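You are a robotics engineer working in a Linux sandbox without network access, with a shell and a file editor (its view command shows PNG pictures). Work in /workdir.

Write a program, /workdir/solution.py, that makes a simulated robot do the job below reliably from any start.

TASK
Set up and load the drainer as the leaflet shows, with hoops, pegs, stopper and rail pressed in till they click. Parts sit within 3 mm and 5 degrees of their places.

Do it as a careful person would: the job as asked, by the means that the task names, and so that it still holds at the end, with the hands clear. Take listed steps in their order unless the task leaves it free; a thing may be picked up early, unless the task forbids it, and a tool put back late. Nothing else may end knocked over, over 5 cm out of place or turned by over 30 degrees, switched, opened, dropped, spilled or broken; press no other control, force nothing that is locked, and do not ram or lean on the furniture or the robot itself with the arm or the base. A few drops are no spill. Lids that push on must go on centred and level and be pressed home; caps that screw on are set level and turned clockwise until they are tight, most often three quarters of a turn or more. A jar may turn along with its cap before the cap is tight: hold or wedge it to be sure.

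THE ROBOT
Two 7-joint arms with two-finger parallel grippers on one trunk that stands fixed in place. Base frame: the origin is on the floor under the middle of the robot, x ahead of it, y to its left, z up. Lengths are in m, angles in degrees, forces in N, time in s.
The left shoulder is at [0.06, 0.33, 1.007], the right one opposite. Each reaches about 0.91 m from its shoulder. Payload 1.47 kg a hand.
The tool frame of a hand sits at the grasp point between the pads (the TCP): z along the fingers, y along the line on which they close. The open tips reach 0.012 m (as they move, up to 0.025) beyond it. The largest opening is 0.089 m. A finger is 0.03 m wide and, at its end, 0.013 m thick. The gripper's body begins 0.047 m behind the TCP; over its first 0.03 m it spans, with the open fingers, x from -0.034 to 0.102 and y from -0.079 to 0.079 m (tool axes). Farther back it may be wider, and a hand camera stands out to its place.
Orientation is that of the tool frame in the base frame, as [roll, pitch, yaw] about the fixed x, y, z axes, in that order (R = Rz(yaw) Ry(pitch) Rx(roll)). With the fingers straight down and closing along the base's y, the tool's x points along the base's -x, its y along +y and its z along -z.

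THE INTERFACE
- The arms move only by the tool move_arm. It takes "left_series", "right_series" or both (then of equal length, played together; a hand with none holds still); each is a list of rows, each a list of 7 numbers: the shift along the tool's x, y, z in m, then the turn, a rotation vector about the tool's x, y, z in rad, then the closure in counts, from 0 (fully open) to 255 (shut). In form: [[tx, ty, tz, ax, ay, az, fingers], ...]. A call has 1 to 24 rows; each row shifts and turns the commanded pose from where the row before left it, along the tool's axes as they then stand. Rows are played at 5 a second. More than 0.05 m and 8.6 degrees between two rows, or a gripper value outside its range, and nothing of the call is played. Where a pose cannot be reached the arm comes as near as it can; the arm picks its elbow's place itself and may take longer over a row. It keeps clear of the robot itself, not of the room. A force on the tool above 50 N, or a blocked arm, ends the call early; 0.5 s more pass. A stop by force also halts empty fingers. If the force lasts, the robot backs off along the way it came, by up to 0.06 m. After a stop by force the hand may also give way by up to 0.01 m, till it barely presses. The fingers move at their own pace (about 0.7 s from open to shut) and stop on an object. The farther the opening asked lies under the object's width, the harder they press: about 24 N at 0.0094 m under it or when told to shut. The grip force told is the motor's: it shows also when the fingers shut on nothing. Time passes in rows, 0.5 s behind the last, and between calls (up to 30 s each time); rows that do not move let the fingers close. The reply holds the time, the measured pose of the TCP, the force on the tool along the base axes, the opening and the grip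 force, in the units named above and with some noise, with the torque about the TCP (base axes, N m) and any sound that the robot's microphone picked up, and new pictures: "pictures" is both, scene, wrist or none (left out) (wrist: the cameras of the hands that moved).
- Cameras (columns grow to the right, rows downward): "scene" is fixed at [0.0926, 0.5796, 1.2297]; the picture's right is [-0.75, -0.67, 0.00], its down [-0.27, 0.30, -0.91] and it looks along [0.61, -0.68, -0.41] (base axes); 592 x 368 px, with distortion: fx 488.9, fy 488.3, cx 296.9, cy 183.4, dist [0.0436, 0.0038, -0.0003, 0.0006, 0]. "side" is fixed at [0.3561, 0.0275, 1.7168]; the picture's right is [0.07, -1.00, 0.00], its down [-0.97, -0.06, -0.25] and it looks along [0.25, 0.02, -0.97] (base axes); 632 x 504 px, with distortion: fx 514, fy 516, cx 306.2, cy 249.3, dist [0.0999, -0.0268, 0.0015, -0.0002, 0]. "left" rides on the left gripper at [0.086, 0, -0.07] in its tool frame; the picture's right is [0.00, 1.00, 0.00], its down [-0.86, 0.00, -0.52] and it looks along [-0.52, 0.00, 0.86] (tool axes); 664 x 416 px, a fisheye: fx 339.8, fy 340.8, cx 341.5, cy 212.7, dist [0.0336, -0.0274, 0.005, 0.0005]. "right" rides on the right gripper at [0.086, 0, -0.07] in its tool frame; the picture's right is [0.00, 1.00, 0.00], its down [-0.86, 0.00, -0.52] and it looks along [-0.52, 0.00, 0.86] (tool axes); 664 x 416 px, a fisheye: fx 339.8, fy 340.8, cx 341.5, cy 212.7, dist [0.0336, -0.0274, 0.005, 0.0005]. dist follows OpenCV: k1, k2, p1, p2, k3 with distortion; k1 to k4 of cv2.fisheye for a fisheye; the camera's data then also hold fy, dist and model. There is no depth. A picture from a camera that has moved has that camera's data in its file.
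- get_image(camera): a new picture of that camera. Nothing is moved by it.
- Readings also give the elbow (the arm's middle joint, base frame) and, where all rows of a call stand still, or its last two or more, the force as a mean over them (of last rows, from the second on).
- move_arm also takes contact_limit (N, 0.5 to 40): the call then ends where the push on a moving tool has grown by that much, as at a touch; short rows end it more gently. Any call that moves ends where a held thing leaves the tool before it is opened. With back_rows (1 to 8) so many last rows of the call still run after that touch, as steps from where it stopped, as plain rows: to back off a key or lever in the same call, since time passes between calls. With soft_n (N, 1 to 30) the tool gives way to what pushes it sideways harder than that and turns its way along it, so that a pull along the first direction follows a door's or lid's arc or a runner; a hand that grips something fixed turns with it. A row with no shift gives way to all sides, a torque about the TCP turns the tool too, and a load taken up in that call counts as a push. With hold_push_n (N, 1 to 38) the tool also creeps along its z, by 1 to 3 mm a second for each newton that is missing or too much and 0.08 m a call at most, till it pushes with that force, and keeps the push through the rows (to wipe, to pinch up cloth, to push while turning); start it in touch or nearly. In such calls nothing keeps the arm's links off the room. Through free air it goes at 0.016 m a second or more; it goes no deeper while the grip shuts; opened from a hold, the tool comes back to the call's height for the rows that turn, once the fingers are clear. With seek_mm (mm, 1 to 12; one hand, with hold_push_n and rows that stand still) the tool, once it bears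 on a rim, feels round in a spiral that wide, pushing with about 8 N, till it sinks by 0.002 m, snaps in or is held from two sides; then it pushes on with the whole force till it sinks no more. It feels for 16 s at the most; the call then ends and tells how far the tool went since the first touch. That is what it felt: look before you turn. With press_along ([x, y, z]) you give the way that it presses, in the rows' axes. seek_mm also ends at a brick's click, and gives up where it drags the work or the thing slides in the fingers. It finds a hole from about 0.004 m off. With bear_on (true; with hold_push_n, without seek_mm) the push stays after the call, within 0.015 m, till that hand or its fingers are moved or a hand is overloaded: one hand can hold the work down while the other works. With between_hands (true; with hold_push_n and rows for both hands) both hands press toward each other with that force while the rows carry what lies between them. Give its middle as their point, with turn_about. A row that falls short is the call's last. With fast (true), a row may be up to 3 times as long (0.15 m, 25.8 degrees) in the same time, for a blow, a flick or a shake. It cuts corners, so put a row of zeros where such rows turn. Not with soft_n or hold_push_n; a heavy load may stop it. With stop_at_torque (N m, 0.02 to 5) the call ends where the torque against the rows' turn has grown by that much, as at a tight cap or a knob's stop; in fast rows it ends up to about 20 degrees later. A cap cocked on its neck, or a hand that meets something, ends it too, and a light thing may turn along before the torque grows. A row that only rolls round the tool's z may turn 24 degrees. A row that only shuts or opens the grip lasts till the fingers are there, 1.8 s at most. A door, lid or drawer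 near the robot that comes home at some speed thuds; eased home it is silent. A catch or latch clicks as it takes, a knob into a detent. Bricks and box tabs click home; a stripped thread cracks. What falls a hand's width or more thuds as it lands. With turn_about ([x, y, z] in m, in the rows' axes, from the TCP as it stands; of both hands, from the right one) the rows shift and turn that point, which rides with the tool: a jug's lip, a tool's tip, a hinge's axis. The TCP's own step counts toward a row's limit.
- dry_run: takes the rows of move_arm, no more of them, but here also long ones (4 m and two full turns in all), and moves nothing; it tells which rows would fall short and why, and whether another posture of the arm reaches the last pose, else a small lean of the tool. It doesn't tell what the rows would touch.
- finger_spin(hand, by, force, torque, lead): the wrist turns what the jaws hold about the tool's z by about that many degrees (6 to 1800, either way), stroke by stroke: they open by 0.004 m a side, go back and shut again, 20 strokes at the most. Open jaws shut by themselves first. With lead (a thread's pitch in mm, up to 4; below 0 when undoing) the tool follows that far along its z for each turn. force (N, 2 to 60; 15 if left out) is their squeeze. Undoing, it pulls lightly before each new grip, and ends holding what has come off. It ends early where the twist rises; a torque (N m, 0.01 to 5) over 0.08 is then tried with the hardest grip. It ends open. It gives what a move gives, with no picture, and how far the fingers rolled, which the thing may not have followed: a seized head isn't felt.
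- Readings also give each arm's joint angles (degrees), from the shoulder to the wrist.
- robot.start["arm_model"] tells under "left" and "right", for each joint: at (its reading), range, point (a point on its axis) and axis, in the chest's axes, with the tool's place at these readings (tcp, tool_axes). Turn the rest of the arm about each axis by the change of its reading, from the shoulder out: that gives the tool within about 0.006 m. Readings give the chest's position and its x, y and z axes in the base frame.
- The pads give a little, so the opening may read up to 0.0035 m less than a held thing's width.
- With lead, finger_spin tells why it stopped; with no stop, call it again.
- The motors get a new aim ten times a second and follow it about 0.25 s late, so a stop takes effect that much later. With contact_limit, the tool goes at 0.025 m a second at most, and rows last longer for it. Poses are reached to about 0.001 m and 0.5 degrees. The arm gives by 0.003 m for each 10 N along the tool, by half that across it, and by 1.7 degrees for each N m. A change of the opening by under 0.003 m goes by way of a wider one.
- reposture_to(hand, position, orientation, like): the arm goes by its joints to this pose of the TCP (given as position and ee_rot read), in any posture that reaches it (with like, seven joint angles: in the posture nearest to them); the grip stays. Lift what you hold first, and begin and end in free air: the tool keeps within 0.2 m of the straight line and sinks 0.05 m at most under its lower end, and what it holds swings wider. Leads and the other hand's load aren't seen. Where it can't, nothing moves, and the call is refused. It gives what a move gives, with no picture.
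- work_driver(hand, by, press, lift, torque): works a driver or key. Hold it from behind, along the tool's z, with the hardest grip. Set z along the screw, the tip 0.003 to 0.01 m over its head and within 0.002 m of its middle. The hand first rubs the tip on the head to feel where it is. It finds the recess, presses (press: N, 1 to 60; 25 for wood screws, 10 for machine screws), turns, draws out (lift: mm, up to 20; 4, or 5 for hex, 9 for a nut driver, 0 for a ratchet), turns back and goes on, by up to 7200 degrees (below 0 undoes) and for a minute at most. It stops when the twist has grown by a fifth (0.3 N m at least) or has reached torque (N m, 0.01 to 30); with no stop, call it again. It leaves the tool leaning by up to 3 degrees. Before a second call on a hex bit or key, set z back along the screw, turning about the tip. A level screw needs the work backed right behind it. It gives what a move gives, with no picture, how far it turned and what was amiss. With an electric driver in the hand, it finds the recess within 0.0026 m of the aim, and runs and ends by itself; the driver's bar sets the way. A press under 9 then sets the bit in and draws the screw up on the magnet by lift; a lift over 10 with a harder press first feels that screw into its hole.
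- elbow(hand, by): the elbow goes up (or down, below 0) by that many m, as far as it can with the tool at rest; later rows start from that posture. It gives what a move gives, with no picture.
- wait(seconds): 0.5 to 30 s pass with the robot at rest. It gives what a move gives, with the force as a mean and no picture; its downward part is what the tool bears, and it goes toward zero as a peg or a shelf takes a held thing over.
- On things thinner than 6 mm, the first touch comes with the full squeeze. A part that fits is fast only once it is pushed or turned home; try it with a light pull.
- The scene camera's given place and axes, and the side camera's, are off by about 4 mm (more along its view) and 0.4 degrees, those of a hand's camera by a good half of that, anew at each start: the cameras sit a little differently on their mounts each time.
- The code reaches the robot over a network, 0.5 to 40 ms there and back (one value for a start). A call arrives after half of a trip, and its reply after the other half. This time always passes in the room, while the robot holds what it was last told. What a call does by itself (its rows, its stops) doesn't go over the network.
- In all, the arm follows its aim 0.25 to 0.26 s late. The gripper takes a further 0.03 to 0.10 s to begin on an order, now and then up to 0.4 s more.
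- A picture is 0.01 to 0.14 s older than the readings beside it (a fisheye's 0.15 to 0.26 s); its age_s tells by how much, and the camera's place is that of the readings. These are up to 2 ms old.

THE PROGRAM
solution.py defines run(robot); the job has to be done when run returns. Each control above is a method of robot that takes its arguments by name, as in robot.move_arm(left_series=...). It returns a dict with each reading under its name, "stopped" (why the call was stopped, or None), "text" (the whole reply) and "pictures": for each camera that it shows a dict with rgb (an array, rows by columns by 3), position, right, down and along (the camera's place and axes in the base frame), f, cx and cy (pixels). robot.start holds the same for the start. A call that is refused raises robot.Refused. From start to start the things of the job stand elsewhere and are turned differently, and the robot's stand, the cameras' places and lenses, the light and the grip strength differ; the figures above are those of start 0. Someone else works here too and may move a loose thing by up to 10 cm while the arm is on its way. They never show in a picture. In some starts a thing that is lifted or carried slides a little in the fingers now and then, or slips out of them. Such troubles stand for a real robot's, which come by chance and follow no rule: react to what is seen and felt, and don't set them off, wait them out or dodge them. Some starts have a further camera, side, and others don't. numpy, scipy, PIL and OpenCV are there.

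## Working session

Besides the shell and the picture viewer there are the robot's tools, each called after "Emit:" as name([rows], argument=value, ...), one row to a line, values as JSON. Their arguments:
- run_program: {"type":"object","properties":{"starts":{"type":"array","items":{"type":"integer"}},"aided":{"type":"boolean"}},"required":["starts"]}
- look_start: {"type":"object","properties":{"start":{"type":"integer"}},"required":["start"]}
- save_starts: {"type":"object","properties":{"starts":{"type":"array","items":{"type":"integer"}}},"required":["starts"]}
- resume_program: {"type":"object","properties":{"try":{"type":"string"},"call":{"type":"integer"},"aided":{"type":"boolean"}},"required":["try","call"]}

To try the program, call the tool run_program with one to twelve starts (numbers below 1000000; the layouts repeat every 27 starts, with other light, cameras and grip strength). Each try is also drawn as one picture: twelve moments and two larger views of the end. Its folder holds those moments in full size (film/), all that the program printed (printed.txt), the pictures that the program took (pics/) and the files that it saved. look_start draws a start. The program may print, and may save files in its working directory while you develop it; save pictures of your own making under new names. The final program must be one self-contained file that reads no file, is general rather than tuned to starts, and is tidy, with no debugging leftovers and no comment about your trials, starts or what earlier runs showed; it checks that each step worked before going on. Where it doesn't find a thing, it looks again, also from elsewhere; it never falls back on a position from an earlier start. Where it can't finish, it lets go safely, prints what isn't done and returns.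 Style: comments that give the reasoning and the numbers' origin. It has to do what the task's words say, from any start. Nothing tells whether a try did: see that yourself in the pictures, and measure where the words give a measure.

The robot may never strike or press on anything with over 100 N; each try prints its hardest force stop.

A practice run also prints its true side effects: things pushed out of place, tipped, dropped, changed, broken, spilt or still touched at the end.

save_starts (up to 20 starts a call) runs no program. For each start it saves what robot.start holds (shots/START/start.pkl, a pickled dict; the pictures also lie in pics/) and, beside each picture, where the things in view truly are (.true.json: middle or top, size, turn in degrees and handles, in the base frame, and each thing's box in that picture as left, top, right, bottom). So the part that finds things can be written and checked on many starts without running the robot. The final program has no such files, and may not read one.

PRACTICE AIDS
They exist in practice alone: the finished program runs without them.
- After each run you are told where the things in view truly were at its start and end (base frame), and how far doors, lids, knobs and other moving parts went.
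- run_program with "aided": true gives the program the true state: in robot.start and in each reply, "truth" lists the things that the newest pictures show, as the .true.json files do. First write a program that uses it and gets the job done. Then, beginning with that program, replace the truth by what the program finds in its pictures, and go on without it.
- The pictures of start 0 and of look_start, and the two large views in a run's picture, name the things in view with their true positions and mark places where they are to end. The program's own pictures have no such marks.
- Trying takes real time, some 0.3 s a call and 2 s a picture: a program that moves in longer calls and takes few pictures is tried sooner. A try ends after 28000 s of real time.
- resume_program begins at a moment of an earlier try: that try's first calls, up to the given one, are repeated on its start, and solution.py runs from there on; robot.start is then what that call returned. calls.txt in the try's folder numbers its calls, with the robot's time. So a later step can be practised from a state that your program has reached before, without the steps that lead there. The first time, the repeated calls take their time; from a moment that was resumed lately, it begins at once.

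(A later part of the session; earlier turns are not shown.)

```bash
cd /workdir && cat src/3_vision*
```

```text
# ---------------------------------------------------------------- pictures

def edge_field(image):
    """Edge contrast times (cos, sin) of twice the gradient's angle, from all three colours."""
    gx, gy = (cv2.Scharr(image, cv2.CV_32F, *d, scale=1 / 32) for d in ((1, 0), (0, 1)))
    total = np.ones((1, 3), np.float32)
    field = np.dstack([cv2.transform(gx * gx - gy * gy, total), cv2.transform(2 * gx * gy, total)])
    size = np.sqrt(cv2.magnitude(field[..., 0], field[..., 1])) + 1e-3
    # Contrast is taken relative to the local brightness, so shade counts like sun.
    level = cv2.GaussianBlur(cv2.transform(image, total / 3), (0, 0), 3) + 25
    return field / (size * level)[..., None]


def sample(image, pixels):
    pixels = pixels.astype(np.float32)
    return cv2.remap(image, pixels[..., 0], pixels[..., 1], cv2.INTER_LINEAR)


class Sight:
    """What the camera of an arm sees with the tool at a pose; hands are (shape, pose)."""

    def __init__(self, arm, tool, hands):
        self.arm, self.tool, self.hands = arm, tool, hands

    @property
    def camera(self):
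        return self.tool @ self.arm.mount

    def project(self, points):
        """Pixels of points, by OpenCV's fisheye model."""
        lens, local = self.arm.lens, apply(inverse(self.camera), points)
        aside = np.hypot(local[..., 0], local[..., 1]) + 1e-9
        angle = np.arctan2(aside, local[..., 2])
        bent = angle * np.polyval([*lens["dist"][::-1], 1], angle ** 2)
        scale = (bent / aside)[..., None] * (lens["f"], lens["fy"])
        return local[..., :2] * scale + (lens["cx"], lens["cy"])

    def shows(self, points, blockers=()):
        """Which points lie in the picture and behind neither a hand nor a blocker."""
        camera, pixels = self.camera, self.project(points)
        height, width = self.arm.lens["rgb"].shape[:2]
        seen = np.all((pixels > 6) & (pixels < (width - 6, height - 6)), -1)
        seen &= angle_between(points - camera[:3, 3], camera[:3, 2]) < 58   # the corners are black
        for shape, place in [*self.hands, *blockers]:
            back = inverse(place)
            seen[seen] = ~shape.hides(apply(back, points[seen]), apply(back, camera[:3, 3]))
        return seen


class View(Sight):
    """A picture that the camera of an arm has taken where it is now."""

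    def __init__(self, rgb, arm, hands):
        super().__init__(arm, arm.pose, hands)
        self.image = cv2.GaussianBlur(rgb.astype(np.float32), (0, 0), 0.6)
        self.edges = edge_field(self.image)

    def tints(self):
        """How well each pixel fits each of the colours (0 to 255)."""
        red, green, blue = cv2.split(np.log(self.image + 4))
        measures = np.dstack([red - green, blue - green, green - np.median(green)])
        return np.dstack([255 * np.exp(-0.5 * np.sum(((measures - middle) / spread) ** 2, -1))
                          for middle, spread in np.float32(list(COLOURS.values()))]).astype(np.uint8)


class Trace:
    """The edges of one thing in one view, and the picture's edges near each of them."""

    PEAKS = 5

    def __init__(self, thing, view, scene, window):
        shape, place, camera = thing.shape, thing.pose, view.camera
        eye = apply(inverse(place), camera[:3, 3])
        chosen = shape.facing(eye)
        blockers = [(t.shape, t.pose) for t in scene if t is not thing] + [(shape, place)]
        chosen = chosen[view.shows(apply(place, shape.skin(chosen)), blockers)]
        self.thing, self.view, self.chosen = thing, view, chosen
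        self.points = apply(place, shape.apparent(chosen, eye))
        self.pixels = view.project(self.points)
        if not len(chosen):
            return
        slopes = np.stack([view.project(self.points + 1e-4 * e) - self.pixels
                           for e in np.eye(3)], -1) / 1e-4
        tangent = np.einsum("nij,nj->ni", slopes, shape.along[chosen] @ place[:3, :3].T)
        self.normal = unit(tangent[:, ::-1] * (1, -1))
        self.slope = np.einsum("ni,nij->nj", self.normal, slopes)
        # Errors along an edge go together, so 20 pixels of it count as one reading.
        self.weight = np.linalg.norm(tangent, axis=1) * shape.spacing / 20
        self.find_peaks(window)

    def find_peaks(self, window):
        steps = np.arange(-window, window + 0.1, 0.5)
        nx, ny = self.normal.T
        field = sample(self.view.edges, self.pixels[:, None] + steps[:, None] * self.normal[:, None])
        line = field[..., 0] * (nx * nx - ny * ny)[:, None] + field[..., 1] * (2 * nx * ny)[:, None]
        before, here, after = line[:, :-4], line[:, 2:-2], line[:, 4:]
        is_peak = (here > line[:, 1:-3]) & (here >= line[:, 3:-1])
        # Grain gives contrasts of up to 0.012; from 0.04 on an edge is beyond doubt.
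        strength = np.where(is_peak, np.clip((here - 0.012) / 0.03, 0, 1), 0)
        vertex = 0.5 * (before - after) / np.minimum(before - 2 * here + after, -1e-6)
        best = np.argsort(-strength * here, axis=1)[:, :self.PEAKS]
        self.offsets = np.take_along_axis(steps[2:-2] + np.clip(vertex, -0.5, 0.5), best, 1)
        self.strength = np.take_along_axis(strength, best, 1)

    def slopes_for(self, centre, axes):
        """Pixels across each edge for a shift along, and a turn about, the given axes."""
        return np.hstack([self.slope @ axes, np.cross(self.points - centre, self.slope) @ axes])

    def agreement(self):
        """For each edge sample, how well an edge of the picture lies on it (0 to 1)."""
        return (self.strength * np.exp(-0.5 * (self.offsets / 1.2) ** 2)).max(1)


def traces(things, views, scene, window=3):
    found = (Trace(thing, view, scene, window) for thing in things for view in views)
    return [t for t in found if len(t.chosen) >= 8]


def doubt(shift, turn, axes=np.eye(3), lever=np.zeros(3)):
    """How far a pose may be off: mm along, and degrees about, each of three axes.

    lever leads from the point about which the thing turns to its middle.
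    """
    spread = np.zeros((6, 6))
    spread[:3, :3] = axes * np.asarray(shift) * MM
    spread[3:, 3:] = axes * np.radians(turn)
    spread[:3, 3:] = np.cross(spread[3:, 3:].T, lever).T
    return spread


def settle_edges(slopes, found, start, blur, tries):
    """The most likely unknowns (in units of their doubt), by annealed soft matching.

    Each edge sample is drawn to the picture's edges near it. The pull reaches
    `blur` pixels at first and narrows, so that close parallel edges sort
    themselves out. Several starting guesses are run and the best one is kept.
    """
    offsets, strength, weight = (np.concatenate([getattr(t, k) for t in found])
                                 for k in ("offsets", "strength", "weight"))
    guesses = start + np.random.default_rng(0).normal(size=(tries, len(start))) * 0.8
    guesses[0] = start
    for width in np.geomspace(blur, 0.7, 14):
        misses = offsets - ((guesses - start) @ slopes.T)[..., None]
        pulls = strength * np.exp(-0.5 * (misses / width) ** 2)
        support = pulls.sum(-1) + 0.08
        score = np.log(support) @ weight - 0.5 * np.sum(guesses ** 2, 1)
        trust = weight / support / width ** 2
        stiffness = slopes.T * (trust * pulls.sum(-1))[:, None] @ slopes + np.eye(len(start))
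        force = (trust * (pulls * misses).sum(-1)) @ slopes - guesses
        guesses = guesses + np.linalg.solve(stiffness, force[..., None])[..., 0]
    return guesses[np.argmax(score)]


def fit(doubts, views, scene, window=10, arms=()):
    """Move the things (doubts: thing -> doubt) so that their edges match the views.

    With arms, the mounts of their cameras are fitted as well. The robot's data
    have them about 3 mm and 0.25 degrees off.
    """
    owners = [*doubts, *arms]
    spreads = {**doubts, **{arm: doubt(3.5, 0.3) for arm in arms}}
    first = {**{t: t.pose for t in doubts}, **{arm: arm.mount for arm in arms}}
    slots = {owner: slice(6 * i, 6 * i + 6) for i, owner in enumerate(owners)}
    unknowns = np.zeros(6 * len(owners))
    for reach, tries in ((window, 1 if arms else 12), (max(window / 2, 4), 1), (4, 1)):
        found = traces(doubts, views, scene, reach)
        if not found:
            return []
        rows = []
        for t in found:
            row = np.zeros((len(t.points), len(unknowns)))
            row[:, slots[t.thing]] = t.slopes_for(t.thing.middle, np.eye(3)) @ spreads[t.thing]
            if t.view.arm in arms:
                camera = t.view.camera
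                row[:, slots[t.view.arm]] = (-t.slopes_for(camera[:3, 3], camera[:3, :3])
                                             @ spreads[t.view.arm])
            rows.append(row)
        unknowns = settle_edges(np.vstack(rows), found, unknowns, reach / 3, tries)
        for owner in owners:
            shift, turn = np.split(spreads[owner] @ unknowns[slots[owner]], 2)
            if owner in doubts:
                middle = apply(first[owner], owner.shape.middle)
                owner.pose = pose(spin(turn), middle + shift) @ at(*-middle) @ first[owner]
            else:
                owner.mount = first[owner] @ pose(spin(turn), shift)
    return traces(doubts, views, scene)


def length(found):
    """How much edge is traced, in readings."""
    return sum(t.weight.sum() for t in found)


def match(found):
    """The share of the traced edges that the pictures bear out."""
    return sum(t.agreement() @ t.weight for t in found) / length(found) if found else 0.0


def tint(thing, views, scene):
    """How well the thing's core shows its colour where nothing else hides it."""
    core, values = apply(thing.pose, thing.kind.core), []
    blockers = [(t.shape, t.pose) for t in scene if t is not thing]
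    for view in views:
        seen = view.shows(core + 0.5 * MM * EZ, blockers)
        if seen.any():
            values.append(sample(view.tints[..., thing.kind.colour], view.project(core[seen])[None])[0])
    return np.concatenate(values).mean() / 255 if values else 0.0


class Search:
    """Looks for things by stacking the views, as seen from above, level by level.

    An edge or a colour that really lies at a level falls on the same spot in
    all views; anything higher or lower is smeared out.
    """

    BINS = 8

    def __init__(self, views, low, high, cell):
        self.views, self.cell, self.low = views, cell, np.array(low[:2])
        self.size = 8 * np.ceil((np.array(high[:2]) - self.low) / cell / 8).astype(int)
        self.levels = {}

    def level(self, index):
        """Evidence for edges in each of the directions, then for each colour."""
        if index not in self.levels:
            # Projecting every eighth point is enough: the lens bends smoothly.
            xs, ys = (low + self.cell * (np.arange(-8, n + 8, 8) + 3.5) for low, n in zip(self.low, self.size))
            points = lattice(xs, ys, (index * 2 * self.cell,))
            edges = tints = count = 0
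            for view in self.views:
                coarse = np.column_stack([view.project(points), view.shows(points)])
                fine = cv2.resize(np.float32(coarse).reshape(len(xs), len(ys), 3), None, fx=8, fy=8)[8:-8, 8:-8]
                seen = np.float32(fine[..., 2:] > 0.75)
                field = edge_field(sample(view.image, fine))
                edges = edges + seen * field / (cv2.magnitude(field[..., 0], field[..., 1])[..., None] + 0.04)
                tints, count = tints + seen * sample(view.tints, fine), count + seen
            edges, tints = edges / np.maximum(count, 1.5), tints / np.maximum(count, 1.5) / 255
            angles = 2 * np.pi * np.arange(self.BINS) / self.BINS
            maps = [cv2.dilate(edges @ np.float32([np.cos(a), np.sin(a)]), np.ones((3, 3))) for a in angles]
            self.levels[index] = np.stack(maps + list(np.moveaxis(tints, -1, 0))).astype(np.float16)
        return self.levels[index]

    def template(self, kind, stance):
        """The level edges that show from above, and their directions."""
        shape, eye = kind.shape, apply(inverse(stance), np.array([0.01, 0.02, 2.0]))
        chosen = shape.facing(eye)
        chosen = chosen[~shape.hides(shape.skin(chosen), eye)]
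        along = shape.along[chosen] @ stance[:3, :3].T
        level = np.flatnonzero(np.abs(along[:, 2]) < 0.6)
        level = level[np.random.default_rng(0).permutation(len(level))[:90]]
        return apply(stance, shape.points[chosen[level]]), along[level]

    def gather(self, points, channels, cache):
        """The mean evidence under the points, for every place of their origin."""
        total = np.zeros(self.size, np.float32)
        steps = np.round(points / (self.cell, self.cell, 2 * self.cell)).astype(int)
        for (i, j, k), channel in zip(steps, channels):
            if (k, channel) not in cache:
                cache[k, channel] = self.level(k)[channel].astype(np.float32)
            source = cache[k, channel][max(i, 0):max(self.size[0] + i, 0), max(j, 0):max(self.size[1] + j, 0)]
            total[max(-i, 0):, max(-j, 0):][:source.shape[0], :source.shape[1]] += source
        return total / len(points)

    def score(self, kind, option, points, along, core, cache):
        """Edges times colour. A little of each is granted, so that neither rules a place out alone."""
        dx, dy, _ = (along @ option[:3, :3].T).T
        bins = np.round(-np.arctan2(dy, dx) / np.pi * self.BINS).astype(int) % self.BINS
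        return ((self.gather(apply(option, points), bins, cache) + 0.05)
                * (self.gather(apply(option, core), [self.BINS + kind.colour] * len(core), cache) + 0.1))

    def guesses(self, kind, stances, heights):
        """Poses of a kind, resting in one of the stances at one of the heights; the likeliest first."""
        found = []
        for stance in stances:
            points, along = self.template(kind, stance)
            core, cache, plumb = apply(stance, kind.core), {}, abs(stance[2, 2]) > 0.99
            span = 360 / len(kind.twins) if plumb else 360
            turns = int(np.radians(span) * np.hypot(*points.T[:2]).max() / (2.5 * self.cell)) + 1
            turns = 1 if kind.round and plumb else turns
            for z in heights:
                options = [at(z=z) @ about(EZ, yaw) for yaw in np.arange(turns) * span / turns]
                scores = np.array([self.score(kind, option, points, along, core, cache) for option in options])
                best, which = scores.max(0), scores.argmax(0)
                peaks = np.argwhere(best == cv2.dilate(best, np.ones((9, 9))))
                for cell in sorted(map(tuple, peaks), key=lambda cell: -best[cell])[:10]:
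                    found.append((best[cell], at(*self.low + self.cell * np.array(cell)) @ options[which[cell]] @ stance))
        return [place for _, place in sorted(found, key=lambda entry: -entry[0])]
```

```bash
cd /workdir && cat src/4_arm* src/5_moves*
```

```text
# ---------------------------------------------------------------- the arms

class Trouble(Exception):
    """A step went wrong in a way that a new look and a new try may mend."""


class Arm:
    """One arm: its readings, its kinematics and its moves."""

    # Elbow up, with the wrist bent down, to either side, or up.
    SEEDS = np.radians([(0, 15, 0, 100, q5, q6, 0) for q5, q6 in ((0, 50), (-80, 50), (80, 50), (0, -45))])
    # The arm as balls: from the elbow to the wrist, then wrist, body, camera and fingers.
    FOREARM = np.linspace(0, 1, 5)[:, None]
    HAND = np.array([(0, 0, -0.17), (0, 0.04, -0.08), (0, -0.04, -0.08), (0.08, 0, -0.085),
                     (0, 0.03, -0.01), (0, -0.03, -0.01)])
    RADII = np.array([0.085, 0.075, 0.07, 0.07, 0.075, 0.06, 0.06, 0.06, 0.04, 0.045, 0.045])

    def __init__(self, robot, side, listen):
        start, model = robot.start, robot.start["arm_model"][side]
        chest = pose(np.transpose(start["chest axes"]), start["chest position"])
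        self.robot, self.side, self.listen = robot, side, listen
        self.pivots, self.axes = apply(chest, np.array(model["point"])), unit(model["axis"]) @ chest[:3, :3].T
        self.zero, self.limits = np.radians(model["at"]), np.radians(model["range"])
        self.tool = chest @ pose(spin(spin_of(np.transpose(model["tool_axes"]))), model["tcp"])
        self.load = self.hold = None        # the thing in the hand, and its pose in the tool frame
        self.closure = self.troubles = 0     # troubles: how often a step has failed with this load
        self.read(start)
        self.aim = self.pose                # the commanded pose, which the rows shift and turn
        self.lens = start["pictures"][side]
        camera = np.column_stack([self.lens[axis] for axis in ("right", "down", "along")])
        self.mount = inverse(self.pose) @ pose(spin(spin_of(camera)), self.lens["position"])

    def read(self, reply):
        def reading(name):
            return np.array(reply[f"{self.side}_{name}"], float)

        self.pose = pose(Rotation.from_euler("xyz", reading("ee_rot"), degrees=True).as_matrix(), reading("position"))
        self.joints, self.width = np.radians(reading("joint angles")), float(reading("gripper_width"))
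        self.listen(reply)
        if self.load:
            self.load.pose = self.pose @ self.hold

    @property
    def shape(self):
        return hand_shape(round(self.width / MM))

    def forward(self, joints):
        """For a stack of postures: the tool's pose and each joint's pivot and axis."""
        turns = spin((joints - self.zero)[..., None] * self.axes)
        links = pose(turns, self.pivots - np.einsum("...ij,...j->...i", turns, self.pivots))
        for i in range(1, 7):
            links[..., i, :, :] = links[..., i - 1, :, :] @ links[..., i, :, :]
        pivots, axes = (np.einsum("...ij,...j->...i", links[..., :3, :3], v) for v in (self.pivots, self.axes))
        return links[..., 6, :, :] @ self.tool, pivots + links[..., :3, 3], axes

    def solve(self, goals, joints, rounds, ease=0.0):
        """Damped least squares, as the robot follows rows; ease draws the elbow upright.

        Gives the joints and whether they reach the goals. 0.3 m weighs turns against shifts.
        """
        for _ in range(rounds):
            tools, pivots, axes = self.forward(joints)
            miss = np.concatenate([(goals - tools)[..., :3, 3], 0.3 * spin_of(goals @ inverse(tools))], -1)
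            slopes = np.concatenate([np.cross(axes, tools[..., None, :3, 3] - pivots), 0.3 * axes], -1)
            drift = -ease * joints * (0, 0, 1, 0, 0.15, 0, 0)
            wanted = miss - np.einsum("...i,...ij->...j", drift, slopes)
            gram = np.swapaxes(slopes, -1, -2) @ slopes + 1e-4 * np.eye(6)
            change = drift + (slopes @ np.linalg.solve(gram, wanted[..., None]))[..., 0]
            joints = joints + change / np.maximum(1, np.abs(change).max(-1, keepdims=True) / 0.5)
        return joints, np.linalg.norm(miss, axis=-1) < 2 * MM

    def strain(self, joints):
        """What a posture costs: joints near their ends, the elbow swung out or nearly straight."""
        spare = np.degrees(np.minimum(joints - self.limits[:, 0], self.limits[:, 1] - joints))
        degrees = np.degrees(joints)
        cost = (2 * np.sum(np.maximum(1 - spare / 45, 0) ** 2, -1) + (degrees[..., 2] / 70) ** 2
                + (degrees[..., 4] / 150) ** 2 + np.maximum((70 - degrees[..., 3]) / 25, 0) ** 2)
        # The arm is at full stretch with the elbow at 28 degrees.
        return np.where((spare.min(-1) > 6) & (degrees[..., 3] > 38), cost, np.inf)

    def postures(self, goals):
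        """For each goal a posture from each seed, and its strain (infinite if out of reach)."""
        flat = goals.reshape(-1, 4, 4)
        joints = np.zeros((len(flat), len(self.SEEDS), 7))
        strain = np.full(joints.shape[:2], np.inf)
        # The wrist is 0.25 m behind the TCP and gets no farther than 0.74 m from the shoulder.
        within = np.linalg.norm(flat[:, :3, 3] - 0.25 * flat[:, :3, 2] - self.pivots[0], axis=1) < 0.74
        chosen = np.flatnonzero(within & (flat[:, 2, 2] < 0.1))
        if len(chosen):
            _, first, copies = np.unique(flat[chosen].reshape(-1, 16).round(2), axis=0,
                                         return_index=True, return_inverse=True)
            found, reached = self.solve(flat[chosen[first], None], np.tile(self.SEEDS, (len(first), 1, 1)), 22, 0.3)
            found = (found + np.pi) % (2 * np.pi) - np.pi
            joints[chosen] = found[copies.ravel()]
            strain[chosen] = np.where(reached, self.strain(found), np.inf)[copies.ravel()]
        return joints.reshape(goals.shape[:-2] + joints.shape[1:]), strain.reshape(goals.shape[:-2] + (-1,))

    def follow(self, path, joints):
        """The postures that the arm will take along a path, or None if it cannot keep to it."""
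        track = []
        for goal in path:
            joints, reached = self.solve(goal, joints, 4)
            # The robot slows down for a joint that has far to go; 25 degrees in a row is a wrist flip.
            if not reached or np.isinf(self.strain(joints)) or (track and np.abs(joints - track[-1]).max() > 0.44):
                return None
            track.append(joints)
        return np.array(track)

    def balls(self, joints):
        tools, pivots, _ = self.forward(np.atleast_2d(joints))
        forearm = pivots[:, None, 3] + self.FOREARM * (pivots[:, None, 4] - pivots[:, None, 3])
        return np.concatenate([forearm, apply(tools, self.HAND)], 1)

    def distance_to(self, other, joints):
        """How near this arm comes, in any of the postures, to the other arm and what they hold."""
        mine, theirs = self.balls(joints), other.balls(other.joints)[0]
        least = (np.linalg.norm(mine[:, :, None] - theirs, axis=-1) - self.RADII[:, None] - self.RADII).min()
        if self.load:
            middles = apply(self.forward(np.atleast_2d(joints))[0] @ self.hold, self.load.shape.middle)
            least = min(least, (np.linalg.norm(middles - theirs, axis=-1) - self.RADII).min() - self.load.shape.radius)
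        if other.load:
            least = min(least, (np.linalg.norm(mine - other.load.middle, axis=-1) - self.RADII).min()
                        - other.load.shape.radius)
        return least

    def command(self, rows, **options):
        """Play rows of six numbers; tells whether the arm was stopped."""
        reply = self.robot.move_arm(**{self.side + "_series": [[*row, self.closure] for row in rows.tolist()]}, **options)
        self.read(reply)
        self.aim = functools.reduce(np.matmul, pose(spin(rows[:, 3:]), rows[:, :3]), self.aim)
        if reply["stopped"] or "hold_push_n" in options or apart(self.aim, self.pose)[0] > 5 * MM:
            self.aim = self.pose
        if self.load and self.has_lost_it():
            raise Trouble(f"the {self.load.kind.name} has left the {self.side} hand")
        return bool(reply["stopped"])

    def has_lost_it(self):
        return self.width < self.gripped - min(5 * MM, self.gripped / 2)

    def play(self, path, **options):
        """Move through the poses, a row for each; tells whether the arm was stopped on the way."""
        steps = inverse(np.concatenate([[self.aim], path[:-1]])) @ path
        rows = np.column_stack([steps[:, :3, 3], spin_of(steps)])
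        return any(self.command(rows[i:i + 24], **options) for i in range(0, len(rows), 24))

    def move(self, path):
        """Follow a path through free air."""
        # Half a degree of error at the start of a long way puts its end 5 mm off; much more is a hindrance.
        if self.play(path) or apart(self.pose, path[-1])[0] > 15 * MM:
            raise Trouble(f"the {self.side} arm did not get where it was sent")

    def feel(self, goal, force=3.0):
        """Move straight to a pose, slowly; tells whether a touch ended the move."""
        return self.play(line(self.aim, goal, 5 * MM, 2), contact_limit=force)

    def steady(self, goal, within):
        """Work the tool onto a pose; tells whether it touched something.

        The joints stick and slip, which scatters the tool by about 0.5 mm round
        its aim. Making up for all of a miss would add to that, so only half is.
        """
        for _ in range(6):
            miss = (goal - self.pose)[:3, 3] * (1, 1, 0.5)
            if np.linalg.norm(miss) < within and apart(self.pose, goal)[1] < 0.4:
                break
            self.aim = between(self.aim, self.pose, 0.5)
            if self.feel(goal):
                return True
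        return False

    def jaws(self, opening):
        """Set the opening; the counts are evenly spread over the 89 mm."""
        closure = max(round(255 * (1 - opening / 0.0889)), 0)
        if closure != self.closure:
            self.closure = closure
            self.command(np.zeros((2, 6)))

    def take(self, thing, hold):
        self.load, self.hold, self.gripped, self.troubles = thing, hold, self.width, 0
        thing.pose = self.pose @ hold

    def let_go(self, opening):
        self.load = None
        self.jaws(opening)

    def reposture(self, goal, joints):
        """Go to a pose by the joints; tells whether the robot found a way."""
        orientation = Rotation.from_matrix(goal[:3, :3]).as_euler("xyz", degrees=True)
        try:
            self.read(self.robot.reposture_to(hand=self.side, position=goal[:3, 3].tolist(),
                                              orientation=orientation.tolist(), like=np.degrees(joints).tolist()))
        except self.robot.Refused:
            return False
        self.aim = goal if apart(goal, self.pose)[0] < 5 * MM else self.pose
        return True


# ---------------------------------------------------------------- planning and moving

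DOWN = about(EX, 180)       # fingers down, camera on the far side
BACK_OFF, RISE = 0.025, 0.045   # the hand leaves a grip along its fingers, then upward
SPARE_TO_TAKE, SPARE_TO_LEAVE = (12 * MM, 7 * MM), 7 * MM    # opening beyond the part's width
# How far the finger tips reach past the gripped point, and what a shallow grip costs.
DEPTHS = [(12 * MM, 0), (9 * MM, 0.1), (6 * MM, 0.3), (4 * MM, 0.6), (3 * MM, 0.9), (2 * MM, 1.4)]


def hover_over(tool):
    return shifted(tool @ at(z=-BACK_OFF), RISE * EZ)


def aimed(eyes, target, headings):
    """Camera poses at the eyes that look at the target; the picture's top points to the heading."""
    along = unit(np.asarray(target) - eyes)
    right = unit(np.cross(along, spin(np.radians(headings)[..., None] * EZ)[..., 0]))
    return pose(np.stack(np.broadcast_arrays(right, np.cross(along, right), along), -1), eyes)


def unlike(views, target):
    """A dislike of the directions from which a target has been seen: one view tells little of depth."""
    seen = unit(np.array([view.camera[:3, 3] for view in views]).reshape(-1, 3) - target)
    return lambda rays: 3 * np.sum((rays @ seen.T) ** 4, 1)


def effort(a, b):
    """What it costs to go from one posture to another; a quarter turn of one joint costs 0.4."""
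    return 0.16 * np.sum((a - b) ** 2, -1)


class Grip:
    """A planned way to hold a thing: hold is the thing's pose in the tool frame."""

    def __init__(self, arm, hold, width, spare, posture, cost):
        self.arm, self.hold, self.width, self.spare = arm, hold, width, spare
        self.posture, self.cost = posture, cost


class Mover:
    """Moves the two arms among the things that are known."""

    def __init__(self, robot):
        self.robot, self.heard = robot, ""
        self.arms = [Arm(robot, side, self.listen) for side in ("left", "right")]
        self.things, self.room = [], []

    def listen(self, reply):
        self.heard += " ".join(text for text in reply["text"].splitlines() if text.startswith("heard"))

    def other(self, arm):
        return self.arms[arm is self.arms[0]]

    def obstacles(self, but=None):
        return [thing for thing in self.things + self.room if thing is not but]

    def route(self, arm, start, joints, goal, posture, hand, load=None, hold=None):
        """The lowest way up, across and down that is clear: its poses and postures, or None.

        On the way across the tool turns as it would if every joint went evenly
        to its new angle. That takes the way round that the joints' ranges allow.
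        """
        step, turn, margin = (0.03, 6, 0.014) if load else (0.04, 7.5, 0.022)
        turns = arm.forward(np.linspace(joints, posture, 21))[0]
        count = int(max(apart(start, goal)[0] / step, 20 * apart(turns[:-1], turns[1:])[1].max() / turn)) + 2
        direct = pose(arm.forward(np.linspace(joints, posture, count))[0][:, :3, :3],
                      np.linspace(start[:3, 3], goal[:3, 3], count))
        direct[0], direct[-1] = start, goal
        obstacles = self.obstacles(load)
        for lift in (0, 0.02, 0.04, 0.06, 0.08, 0.10, 0.125, 0.15, 0.18, 0.22, 0.26):
            across = direct.copy()
            across[:, 2, 3] = np.maximum(direct[:, 2, 3], direct[:, 2, 3].min() + lift)
            if gaps(hand, across, obstacles, margin).min() < margin:
                continue
            if load and gaps(load.shape, across @ hold, obstacles, margin).min() < margin:
                continue
            # The repeated poses at both corners keep the lagging arm from cutting them.
            path = np.concatenate([line(start, across[0], step, turn), across, across[-1:],
                                   line(across[-1], goal, step, turn)])
            track = arm.follow(path, joints)
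            if track is None:
                return None
            if self.other(arm).load and arm.distance_to(self.other(arm), track) < 0:
                continue
            forearm = arm.balls(track)[:, :len(arm.FOREARM)].reshape(-1, 3)
            if all(t.shape.nearest(apply(inverse(t.pose), forearm), 0.08) >= 0.08 for t in obstacles):
                return path, track
        return None

    def make_way(self, arm, track):
        """Send the other arm away if this one would come within 3 cm of it."""
        if arm.distance_to(self.other(arm), track) < 0.03 and not self.other(arm).load:
            self.park(self.other(arm))

    def follow_route(self, arm, path, track):
        self.make_way(arm, track)
        arm.move(path)

    def rest_pose(self, arm):
        """Before its own shoulder, well above the table and out of the other arm's way."""
        return at(0.42, np.sign(arm.pivots[0, 1]) * 0.42, 1.05) @ about(EY, -15) @ DOWN

    def park(self, arm):
        rest = self.rest_pose(arm)
        postures, strains = arm.postures(rest)
        way = self.route(arm, arm.pose, arm.joints, rest, postures[np.argmin(strains)], arm.shape)
        if way and arm.distance_to(self.other(arm), way[1]) > 0:
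            arm.move(way[0])
        else:
            self.withdraw(arm)
            arm.reposture(rest, postures[np.argmin(strains)])

    def withdraw(self, arm):
        """Straight up and back to the arm's place of rest, without turning the tool."""
        raised = shifted(arm.aim, max(1.0 - arm.aim[2, 3], 0) * EZ)
        back = pose(arm.aim[:3, :3], self.rest_pose(arm)[:3, 3])
        if apart(arm.aim, back)[0] > 0.02:
            arm.play(np.concatenate([line(arm.aim, raised), line(raised, back)]))

    def gates(self, arm, goal, posture):
        """Where an empty hand can set out from to reach a pose in about the given posture: (pose, joints).

        Rows cannot set the elbow. If it is wrong where the arm stands, the arm
        must first move by its joints, which it may do only well above the table.
        """
        way = self.route(arm, arm.pose, arm.joints, goal, posture, arm.shape)
        if way and np.degrees(np.abs(way[1][-1] - posture)).max() < 25:
            yield arm.pose, arm.joints
        shoulder, partner = arm.pivots[0], self.other(arm)
        outward = shoulder + 0.48 * unit((goal[:3, 3] - shoulder) * (1, 1, 0))
        for x, y, _ in (outward, self.rest_pose(arm)[:3, 3], goal[:3, 3]):
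            gate, joints = pose(goal[:3, :3], (x, y, max(goal[2, 3], 1.05))), posture
            for station in line(goal, gate):
                joints = arm.solve(station, joints, 4)[0]
            if (np.isfinite(arm.strain(joints)) and not (partner.load and arm.distance_to(partner, joints) < 0.06)
                    and self.route(arm, gate, joints, goal, posture, arm.shape)):
                yield gate, joints

    def travel(self, arm, goal, posture):
        """Bring an empty hand to a pose, in about the given posture."""
        for gate, joints in self.gates(arm, goal, posture):
            if gate is not arm.pose:
                self.withdraw(arm)
                self.make_way(arm, np.linspace(arm.joints, joints, 20))
                if not arm.reposture(gate, joints):
                    continue
            way = self.route(arm, arm.pose, arm.joints, goal, posture, arm.shape)
            if way:
                return self.follow_route(arm, *way)
        raise Trouble(f"the {arm.side} arm finds no way")

    def clearance(self, tool, width, spare, thing):
        """How near the hand comes to other things at a grip: open on the way there, shut above it."""
        rises = np.array([0, 0.02, 0.045, 0.08])[:, None] * EZ
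        way_in = np.concatenate([[tool @ at(z=-BACK_OFF / 2)], shifted(tool @ at(z=-BACK_OFF), rises)])
        obstacles, least = self.obstacles(thing), 8 * MM
        for opening, places in ((width + spare, tool[None]), (width, shifted(tool, rises)), (width + spare, way_in)):
            if least > 0:
                least = gaps(hand_shape(round(opening / MM)), places, obstacles, least).min()
        return least

    def plan(self, thing, goals, lift, extra=0.0):
        """The best grip with which one arm can carry a thing to one of the goals, or None.

        lift is the offset from a goal at which the carrying ends; extra is a
        cost for each goal. Reach is worked out for all grips at once, the slower
        collision checks only for those that may still beat the best so far.
        """
        kind, options = thing.kind, []
        nominal = kind.frames @ at(z=-0.015)
        for arm in self.arms:
            first, before = arm.postures(thing.pose @ nominal)
            last, after = arm.postures(goals[:, None] @ nominal)
            costs = before[:, :, None] + after[:, :, None] + effort(first[:, :, None], last[:, :, None])
            costs = costs.reshape(*costs.shape[:2], -1)
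            least = costs.min(-1) + kind.costs + np.reshape(extra, (-1, 1))
            for k, g in np.argwhere(np.isfinite(least)):
                i, j = divmod(np.argmin(costs[k, g]), len(arm.SEEDS))
                options.append((least[k, g], arm, goals[k], g, first[g, i], last[k, g, j]))
        known = {}

        def squeeze(tool, width, spare):
            """What it costs to bring the hand that close to things; under 1 mm is too close."""
            key = (tool.round(4) + 0.0).tobytes(), width, spare
            if key not in known:
                gap = self.clearance(tool, width, spare, thing)
                known[key] = 1.5 * (1 - gap / (8 * MM)) ** 2 if gap > 1 * MM else np.inf
            return known[key]

        best, failures = None, 0
        for cost, arm, goal, g, first, last in sorted(options, key=lambda option: option[0]):
            bound, choice, width = best.cost - 0.05 if best else np.inf, None, kind.widths[g]
            if cost >= bound or failures > 25:
                break
            for (depth, shallow), (narrow, spare) in itertools.product(DEPTHS, enumerate(SPARE_TO_TAKE)):
                hold = at(z=tip_reach(width) - depth) @ inverse(kind.frames[g])
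                total = cost + shallow + 0.4 * narrow
                if total < bound:
                    total += squeeze(thing.pose @ inverse(hold), width, spare)
                if total < bound:
                    total += squeeze(goal @ inverse(hold), width, SPARE_TO_LEAVE)
                if total < bound and all(hand_shape(round((width + s) / MM)).nearest(apply(hold, kind.shape.points), MM)
                                         >= MM for s in (spare, SPARE_TO_LEAVE)):
                    bound, choice = total, Grip(arm, hold, width, spare, None, total)
            if choice:
                tool = thing.pose @ inverse(choice.hold)
                first = arm.solve(tool, first, 6)[0]
                approach = arm.follow(line(tool, hover_over(tool)), first)
                if approach is not None and self.carriage(arm, tool, first, thing, choice.hold, width, goal, last, lift):
                    choice.posture, best = approach[-1], choice
                else:
                    failures += 1
        return best

    def carriage(self, arm, tool, joints, thing, hold, width, goal, posture, lift):
        """The route of a held thing to its place above the goal, if the arm can also finish from there."""
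        final = goal @ inverse(hold)
        above = shifted(final, lift)
        way = self.route(arm, tool, joints, above, arm.solve(above, posture, 8)[0],
                         hand_shape(round(width / MM)), thing, hold)
        if way and arm.follow(np.concatenate([line(above, final), line(final, hover_over(final))]), way[1][-1]) is not None:
            return way
        return None

    def carry(self, arm, goals, lift):
        """Carry what the arm holds to above the easiest of the goals; gives that goal."""
        finals = goals @ inverse(arm.hold)
        postures, strains = arm.postures(finals)
        costs = strains + effort(postures, arm.joints)
        least, choice = np.inf, None
        for k, seed in zip(*np.unravel_index(np.argsort(costs, None), costs.shape)):
            if costs[k, seed] >= least:
                break
            gap = self.clearance(finals[k], arm.width, SPARE_TO_LEAVE, arm.load)
            total = costs[k, seed] + 1.5 * (1 - gap / (8 * MM)) ** 2
            way = gap > 0 and total < least and self.carriage(arm, arm.pose, arm.joints, arm.load, arm.hold,
                                                              arm.width, goals[k], postures[k, seed], lift)
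            if way:
                least, choice = total, (goals[k], way)
        if not choice:
            raise Trouble(f"there is no way to carry the {arm.load.kind.name}")
        self.follow_route(arm, *choice[1])
        return choice[0]

    def hands(self):
        return [(arm.shape, arm.pose) for arm in self.arms]

    def vantage(self, arm, points, but, dislike):
        """The best pose from which an arm's camera sees the points: (cost, tool, posture).

        dislike gives a cost for each direction in which the camera may stand.
        """
        target = points.mean(0)
        ways = [(about(EZ, heading) @ about(EY, slope))[:3, 2]
                for heading in range(0, 360, 20) for slope in (20, 40, 55, 70)]
        eyes = target + np.concatenate([np.array(ways) * distance for distance in (0.24, 0.30, 0.38)])
        tools = aimed(eyes[:, None], target, np.arange(0, 360, 45)).reshape(-1, 4, 4) @ inverse(arm.mount)
        tools = tools[tools[:, 2, 2] < -0.3]
        postures, strains = arm.postures(tools)
        costs = 0.5 * strains + effort(postures, arm.joints) + 0.4      # 0.4: for moving at all
        postures = np.vstack([arm.joints, postures[np.arange(len(tools)), costs.argmin(1)]])
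        tools, costs = np.concatenate([[arm.pose], tools]), np.r_[0, costs.min(1)]
        rays = (tools @ arm.mount)[:, :3, 3] - target
        costs += (np.linalg.norm(rays, axis=1) / 0.27) ** 2 + dislike(unit(rays))
        partner = self.other(arm)
        blockers = [(t.shape, t.pose) for t in self.things if t is not but]
        best = (np.inf, None, None)
        for i in np.argsort(costs):
            if costs[i] >= best[0]:
                break
            if partner.load and arm.distance_to(partner, postures[i]) < 0.025:
                continue
            if gaps(arm.shape, tools[i:i + 1], self.obstacles(), 0.03)[0] < 0.03:
                continue
            sight = Sight(arm, tools[i], [(arm.shape, tools[i]), (partner.shape, partner.pose)])
            total = costs[i] + 7 * (1 - sight.shows(points, blockers).mean())
            if total < best[0] and (i == 0 or any(self.gates(arm, tools[i], postures[i]))):
                best = (total, tools[i], postures[i])
        return best

    def look(self, *arms):
        """A picture from each of the arms. A still row first: a picture is up to 0.26 s old."""
        reply = self.robot.move_arm(pictures="wrist", **{a.side + "_series": [[0] * 6 + [a.closure]] for a in arms})
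        for arm in self.arms:
            arm.read(reply)
        return [View(reply["pictures"][arm.side]["rgb"], arm, self.hands()) for arm in arms]
```

```bash
cd /workdir && sed -n 1,260p src/6_job.py
```

```text
# ---------------------------------------------------------------- finding things

# Where the left camera stands, the point on the table that it looks at, and
# the heading of its picture's top; mirrored for the right. The headings differ
# so that an error in a camera's mount cannot pass for a shift of the base.
SURVEY = [((0.53, 0.10, 1.05), (0.66, 0.04), -140), ((0.75, 0.04, 1.05), (0.68, 0.02), -60),
          ((0.79, 0.27, 1.04), (0.72, 0.23), 0), ((0.60, 0.38, 1.06), (0.65, 0.28), 60)]
# Tall things first: once known, they explain what they hide and what looks like the others.
PARTS = [(SAUCERS, 2), (GLASSES, 2), (RAILS, 1), (HOOPS, 3), (CUPS, 1), (PEGS, 2), (DIVIDERS, 1), (STOPPERS, 1)]
GOOD_MATCH = 0.5            # a part in its true pose gets 0.6 to 0.9; its look-alikes seldom get 0.5
SURE_MATCH = 0.8
RESTING = doubt((3, 3, 1), (1, 1, 3)), 8    # how far off a guess is for a thing that stands square
LEVEL = 0.01                # the doubt in the tilt of what lies flat on the table


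class Finder(Mover):
    """Finds the things, and keeps track of them."""

    def __init__(self, robot):
        super().__init__(robot)
        self.board, self.holders = None, {}     # holders: thing -> what it has been put into

    def all_of(self, kind):
        return [thing for thing in self.things if thing.kind is kind]

    def survey(self):
        """Find the base, calibrate both cameras on it, then find the board and the parts."""
        start = [View(self.robot.start["pictures"][arm.side]["rgb"], arm, self.hands()) for arm in self.arms]
        views = []
        for shift in (0, -0.08):
            for arm, side in zip(self.arms, (1, -1)):
                for eye, target, heading in SURVEY:
                    camera = aimed(np.add(eye, (shift, 0, -shift)) * (1, side, 1),
                                   (target[0], target[1] * side, 0.75), heading * side)
                    tool = camera @ inverse(arm.mount)
                    postures, strains = arm.postures(tool)
                    self.travel(arm, tool, postures[np.argmin(strains + effort(postures, arm.joints))])
                    views += self.look(arm)
            if self.calibrate(start, views):
                break
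        else:
            raise Trouble("the base and the parts board are nowhere to be seen")
        corners = apply(self.board.pose, BOARD.corners)
        search = Search(views, corners.min(0) - 0.06, corners.max(0) + 0.06, 2 * MM)
        for kind, count in PARTS:
            self.admit(self.candidates(kind, search, kind.stances[:1], (0, -BOARD_THICKNESS), count + 6, RESTING),
                       views, count)
        for kind, count in PARTS:
            for _ in range(count - len(self.all_of(kind))):
                # Not as it is usually laid out: have a closer look where its colour and edges are likeliest.
                guesses = search.guesses(kind, kind.stances, self.board.pose[2:3, 3])
                likeliest = next(filter(self.is_free, (Thing(kind, guess) for guess in guesses)), self.board)
                self.seek(kind, likeliest.middle)

    def calibrate(self, start, views):
        """The base is large and rich in edges, so it shows how the cameras really sit."""
        search, mounts = Search(views, (0.4, -0.6), (0.95, 0.6), 5 * MM), [arm.mount for arm in self.arms]
        for guess in search.guesses(TRAY, TRAY.stances, np.arange(0.70, 0.81, 0.01))[:5]:
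            base = Thing(TRAY, guess)
            fit({base: doubt(6, (LEVEL, LEVEL, 2))}, views, [], 14)
            for window in (12, 5):
                found = fit({base: doubt(3, (LEVEL, LEVEL, 1))}, start + views, [], window, self.arms)
            if match(found) > 0.6:
                boards = [Thing(PARTS_BOARD, guess) for guess in
                          search.guesses(PARTS_BOARD, [UPRIGHT], [base.pose[2, 3]])[:3]]
                self.board = max(boards, key=lambda board: match(
                    fit({board: doubt((5, 5, 0.05), (LEVEL, LEVEL, 1.5))}, views, [base], 14)))
                self.things, self.room = [base, self.board], [Thing(SURROUNDINGS, self.board.pose)]
                return True
            for arm, mount in zip(self.arms, mounts):
                arm.mount = mount
        return False

    def is_free(self, thing):
        """Whether a pose is possible: not inside the board, nor in or on the very spot of a known thing."""
        core, slab = apply(thing.pose, thing.kind.core), np.array([*BOARD_HALF, 100]) * MM
        corners = apply(inverse(self.board.pose) @ thing.pose, thing.shape.corners)
        return not (inside(corners, 5 * MM - slab, slab * (1, 1, 0) - 5 * MM).any()
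                    or any(t.shape.nearest(apply(inverse(t.pose), core), MM) < -2 * MM
                           or t.kind is thing.kind and np.linalg.norm(t.middle - thing.middle) < 10 * MM
                           for t in self.things))

    def merit(self, thing, views, *stages):
        """Fit a guess, in stages of (doubt, window); tells how well edges and colour bear it out, or 0."""
        for spread, window in stages:
            edges = match(fit({thing: spread}, views, self.things, window))
        colour = tint(thing, views, self.things)
        # A saucer's only colour is a thin blue rim.
        pale = colour < (0.12 if thing.kind is SAUCERS else 0.24)
        return 0 if pale or edges < GOOD_MATCH or not self.is_free(thing) else edges * np.sqrt(colour)

    def candidates(self, kind, search, stances, heights, count, *stages):
        """The likeliest things of a kind in a search, fitted: (merit, thing). Heights are mm above the board."""
        guesses = search.guesses(kind, stances, self.board.pose[2, 3] + np.array(heights) * MM)
        things = itertools.islice(filter(self.is_free, (Thing(kind, guess) for guess in guesses)), count)
        return [(self.merit(thing, search.views, *stages), thing) for thing in things]

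    def admit(self, candidates, views, count):
        """Add up to count of the candidates to what is known, the best first; gives them."""
        added = []
        for merit, thing in sorted(candidates, key=lambda candidate: -candidate[0]):
            if merit and len(added) < count and self.merit(thing, views, (doubt(0.7, 0.7), 4)):
                added.append(thing)
                self.things.append(thing)
        return added

    def identify(self, kind, views, spot):
        """Look for a thing in the views of a spot, however it may lie or lean; gives it, or None."""
        fine, coarse = (Search(views, spot - 0.15, spot + 0.15, cell) for cell in (2 * MM, 4 * MM))
        found = self.candidates(kind, fine, kind.stances, (-BOARD_THICKNESS, 0, FLOOR), 8, RESTING, (doubt(2, 3), 6))
        if max((merit for merit, _ in found), default=0) < 0.62:
            found += self.candidates(kind, coarse, kind.askew(), (-10, 2, 14, 30), 30, (doubt(6, 8), 18), (doubt(2, 3), 8))
        return (self.admit(found, views, 1) or [None])[0]

    def look_round(self, spot, count=3):
        """Pictures of a spot on the table from different sides, by the hands that are free."""
        points = spot + lattice((-0.07, 0, 0.07), (-0.07, 0, 0.07), (0,))
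        points[:, 2] = self.board.pose[2, 3] + 0.03
        views = []
        for _ in range(count):
            choices = {arm: self.vantage(arm, points, None, unlike(views, spot)) for arm in self.arms if not arm.load}
            arm = min(choices, key=lambda a: choices[a][0])
            if np.isfinite(choices[arm][0]):
                self.travel(arm, *choices[arm][1:])
                views += self.look(arm)
        return views

    def seek(self, kind, near=None):
        """Look for a thing: where it was last, then all along the board. Gives it, or None."""
        spots = list(apply(self.board.pose, lattice((0.27, 0, -0.27), (0.06, -0.08), (0,))))
        if near is not None:
            spots = [near] + sorted(spots, key=lambda spot: np.linalg.norm(spot - near))
        for spot in spots:
            thing = self.identify(kind, self.look_round(spot), spot)
            if thing:
                return thing
        return None

    def put(self, thing, place):
        """Give a thing a new pose; what it holds goes along."""
        for part in [part for part, holder in self.holders.items() if holder is thing]:
            self.put(part, place @ inverse(thing.pose) @ part.pose)
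        thing.pose = place

    def confirm(self, thing, views, guesses):
        """Refit a thing from each guess (pose, doubt, window); tells whether the views bear one out.

        The likeliest guess comes first. A bolder one can always be bent to fit
        a little better, so it has to win by a clear margin: two readings at least.
        """
        first, best, needed = thing.pose, None, 0
        for thing.pose, spread, window in guesses:
            expected = length(traces([thing], views, self.things))
            found = fit({thing: spread}, views, self.things, window)
            score = match(found) + 0.2 * tint(thing, views, self.things)
            if match(found) > GOOD_MATCH and length(found) > 0.6 * expected and score > needed:
                best, needed = thing.pose, score + max(0.04, 2 / length(found))
                if match(found) > SURE_MATCH:
                    break
        thing.pose = first
        if best is not None:
            self.put(thing, best)
        return best is not None

    def still_there(self, thing, views):
        """Whether a thing rests about where it is thought to."""
        if thing.kind is TRAY:
            spreads = doubt((1.5, 1.5, 0.1), (LEVEL, LEVEL, 1)), doubt((6, 6, 0.1), (LEVEL, LEVEL, 4))
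        else:
            spreads = doubt((1, 1, 0.4), (0.5, 0.5, 1.5)), doubt((5, 5, 1.5), (3, 3, 6))
        return self.confirm(thing, views, [(thing.pose, spreads[0], 8), (thing.pose, spreads[1], 24)])

    def find_again(self, thing):
        """Look for a thing that is not where it should be."""
        parts = [part for part in self.holders if part is not thing and self.root(part) is thing]
        self.things = [t for t in self.things if t is not thing and t not in parts]
        self.holders.pop(thing, None)
        found = self.seek(thing.kind, thing.middle)
        if found:
            self.put(thing, found.pose)
            self.things[self.things.index(found)] = thing
            self.things += parts

    def root(self, thing):
        return self.root(self.holders[thing]) if thing in self.holders else thing

    def audit(self, views, but):
        """Make sure that no loose thing in full view has been moved by someone else."""
        for thing in list(self.things):
            if thing in (but, self.board) or thing in self.holders:
                continue
            found = traces([thing], views, self.things)
            if length(found) > 10 and match(found) < 0.25 and not self.still_there(thing, views):
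                self.find_again(thing)
                raise Trouble(f"the {thing.kind.name} was not where it had been")


# ---------------------------------------------------------------- the job

SEATED = 4 * MM     # nearer its seat than this, a part is in; on a rim it is 8 mm or more above


class Step:
    """One part to be put in its place.

    place is its pose in the frame of its holder. entry lists the offsets (mm)
    by which it gets there: at the first it is measured, well clear of
    everything, and from the last it goes straight down. within (mm) is how
    closely it must be aimed.
    """

    def __init__(self, kind, holder, place, entry, within, clicks=False):
        self.kind, self.holder, self.place, self.clicks = kind, holder, place, clicks
        self.entry, self.within = np.array(entry) * MM, within * MM
        self.part = None


def socket(kind, spot, depth):
    return Step(kind, TRAY, at(*np.array([*spot, FLOOR]) * MM), [(0, 0, depth + 16), (0, 0, depth + 3)], 0.6, True)


def leaflet():
    """The leaflet's steps 2 to 9; step 1 is the base as it stands."""
    return ([socket(HOOPS, slot, 12) for slot in HOOP_SLOTS]
            + [socket(PEGS, spot, 12) for spot in PEG_SOCKETS]
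            + [socket(STOPPERS, DRAIN, 8), socket(RAILS, RAIL_SLOT, 12)]
            # The hook lies on the top bar, the cup's wall 1.5 mm from the bars. The cup comes down
            # well away from them, and moves over while the finger on its hook is still above the bar.
            + [Step(CUPS, RAILS, at(-19.7 * MM, 0, 27 * MM), [(-12, 0, 36), (-1, 0, 30)], 0.8),
               Step(DIVIDERS, CUPS, at(-6.5 * MM, 0, 3 * MM), [(0, 0, 100), (0, 0, 86)], 0.3)]
            # A saucer stands on the two ledges, its back 1.7 mm from a hoop. The one farther
            # from the pegs goes first, as the hand leans toward the pegs.
            + [Step(SAUCERS, TRAY, at((x - 7.3) * MM, 0, 81.4 * MM) @ about(EY, 90), [(0, 0, 82), (0, 0, 68)], 0.7)
               for x in (-95, -65)]
            + [Step(GLASSES, TRAY, at(*np.array([*spot, FLOOR]) * MM), [(0, 0, 75), (0, 0, 18)], 0.7)
               for spot in PEG_SOCKETS])


class Job(Finder):
    """Carries out the leaflet."""

    def __init__(self, robot):
        super().__init__(robot)
        self.steps = leaflet()

    def holder_of(self, step):
        holders = self.all_of(step.holder) or [self.seek(step.holder)]
        if not holders[0]:
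            raise Trouble(f"the {step.holder.name} is nowhere to be seen")
        return holders[0]

    def goal_of(self, step):
        """The part's goal, and the offsets of its entry, in the base frame."""
        holder = self.holder_of(step).pose
        if step.holder is RAILS:
            # The rail looks the same either way round; the cup hangs on the side of the pegs.
            holder = min(holder @ RAILS.twins, key=lambda twin: apart(twin, self.all_of(TRAY)[0].pose)[1])
        return holder @ step.place, step.entry @ holder[:3, :3].T
```

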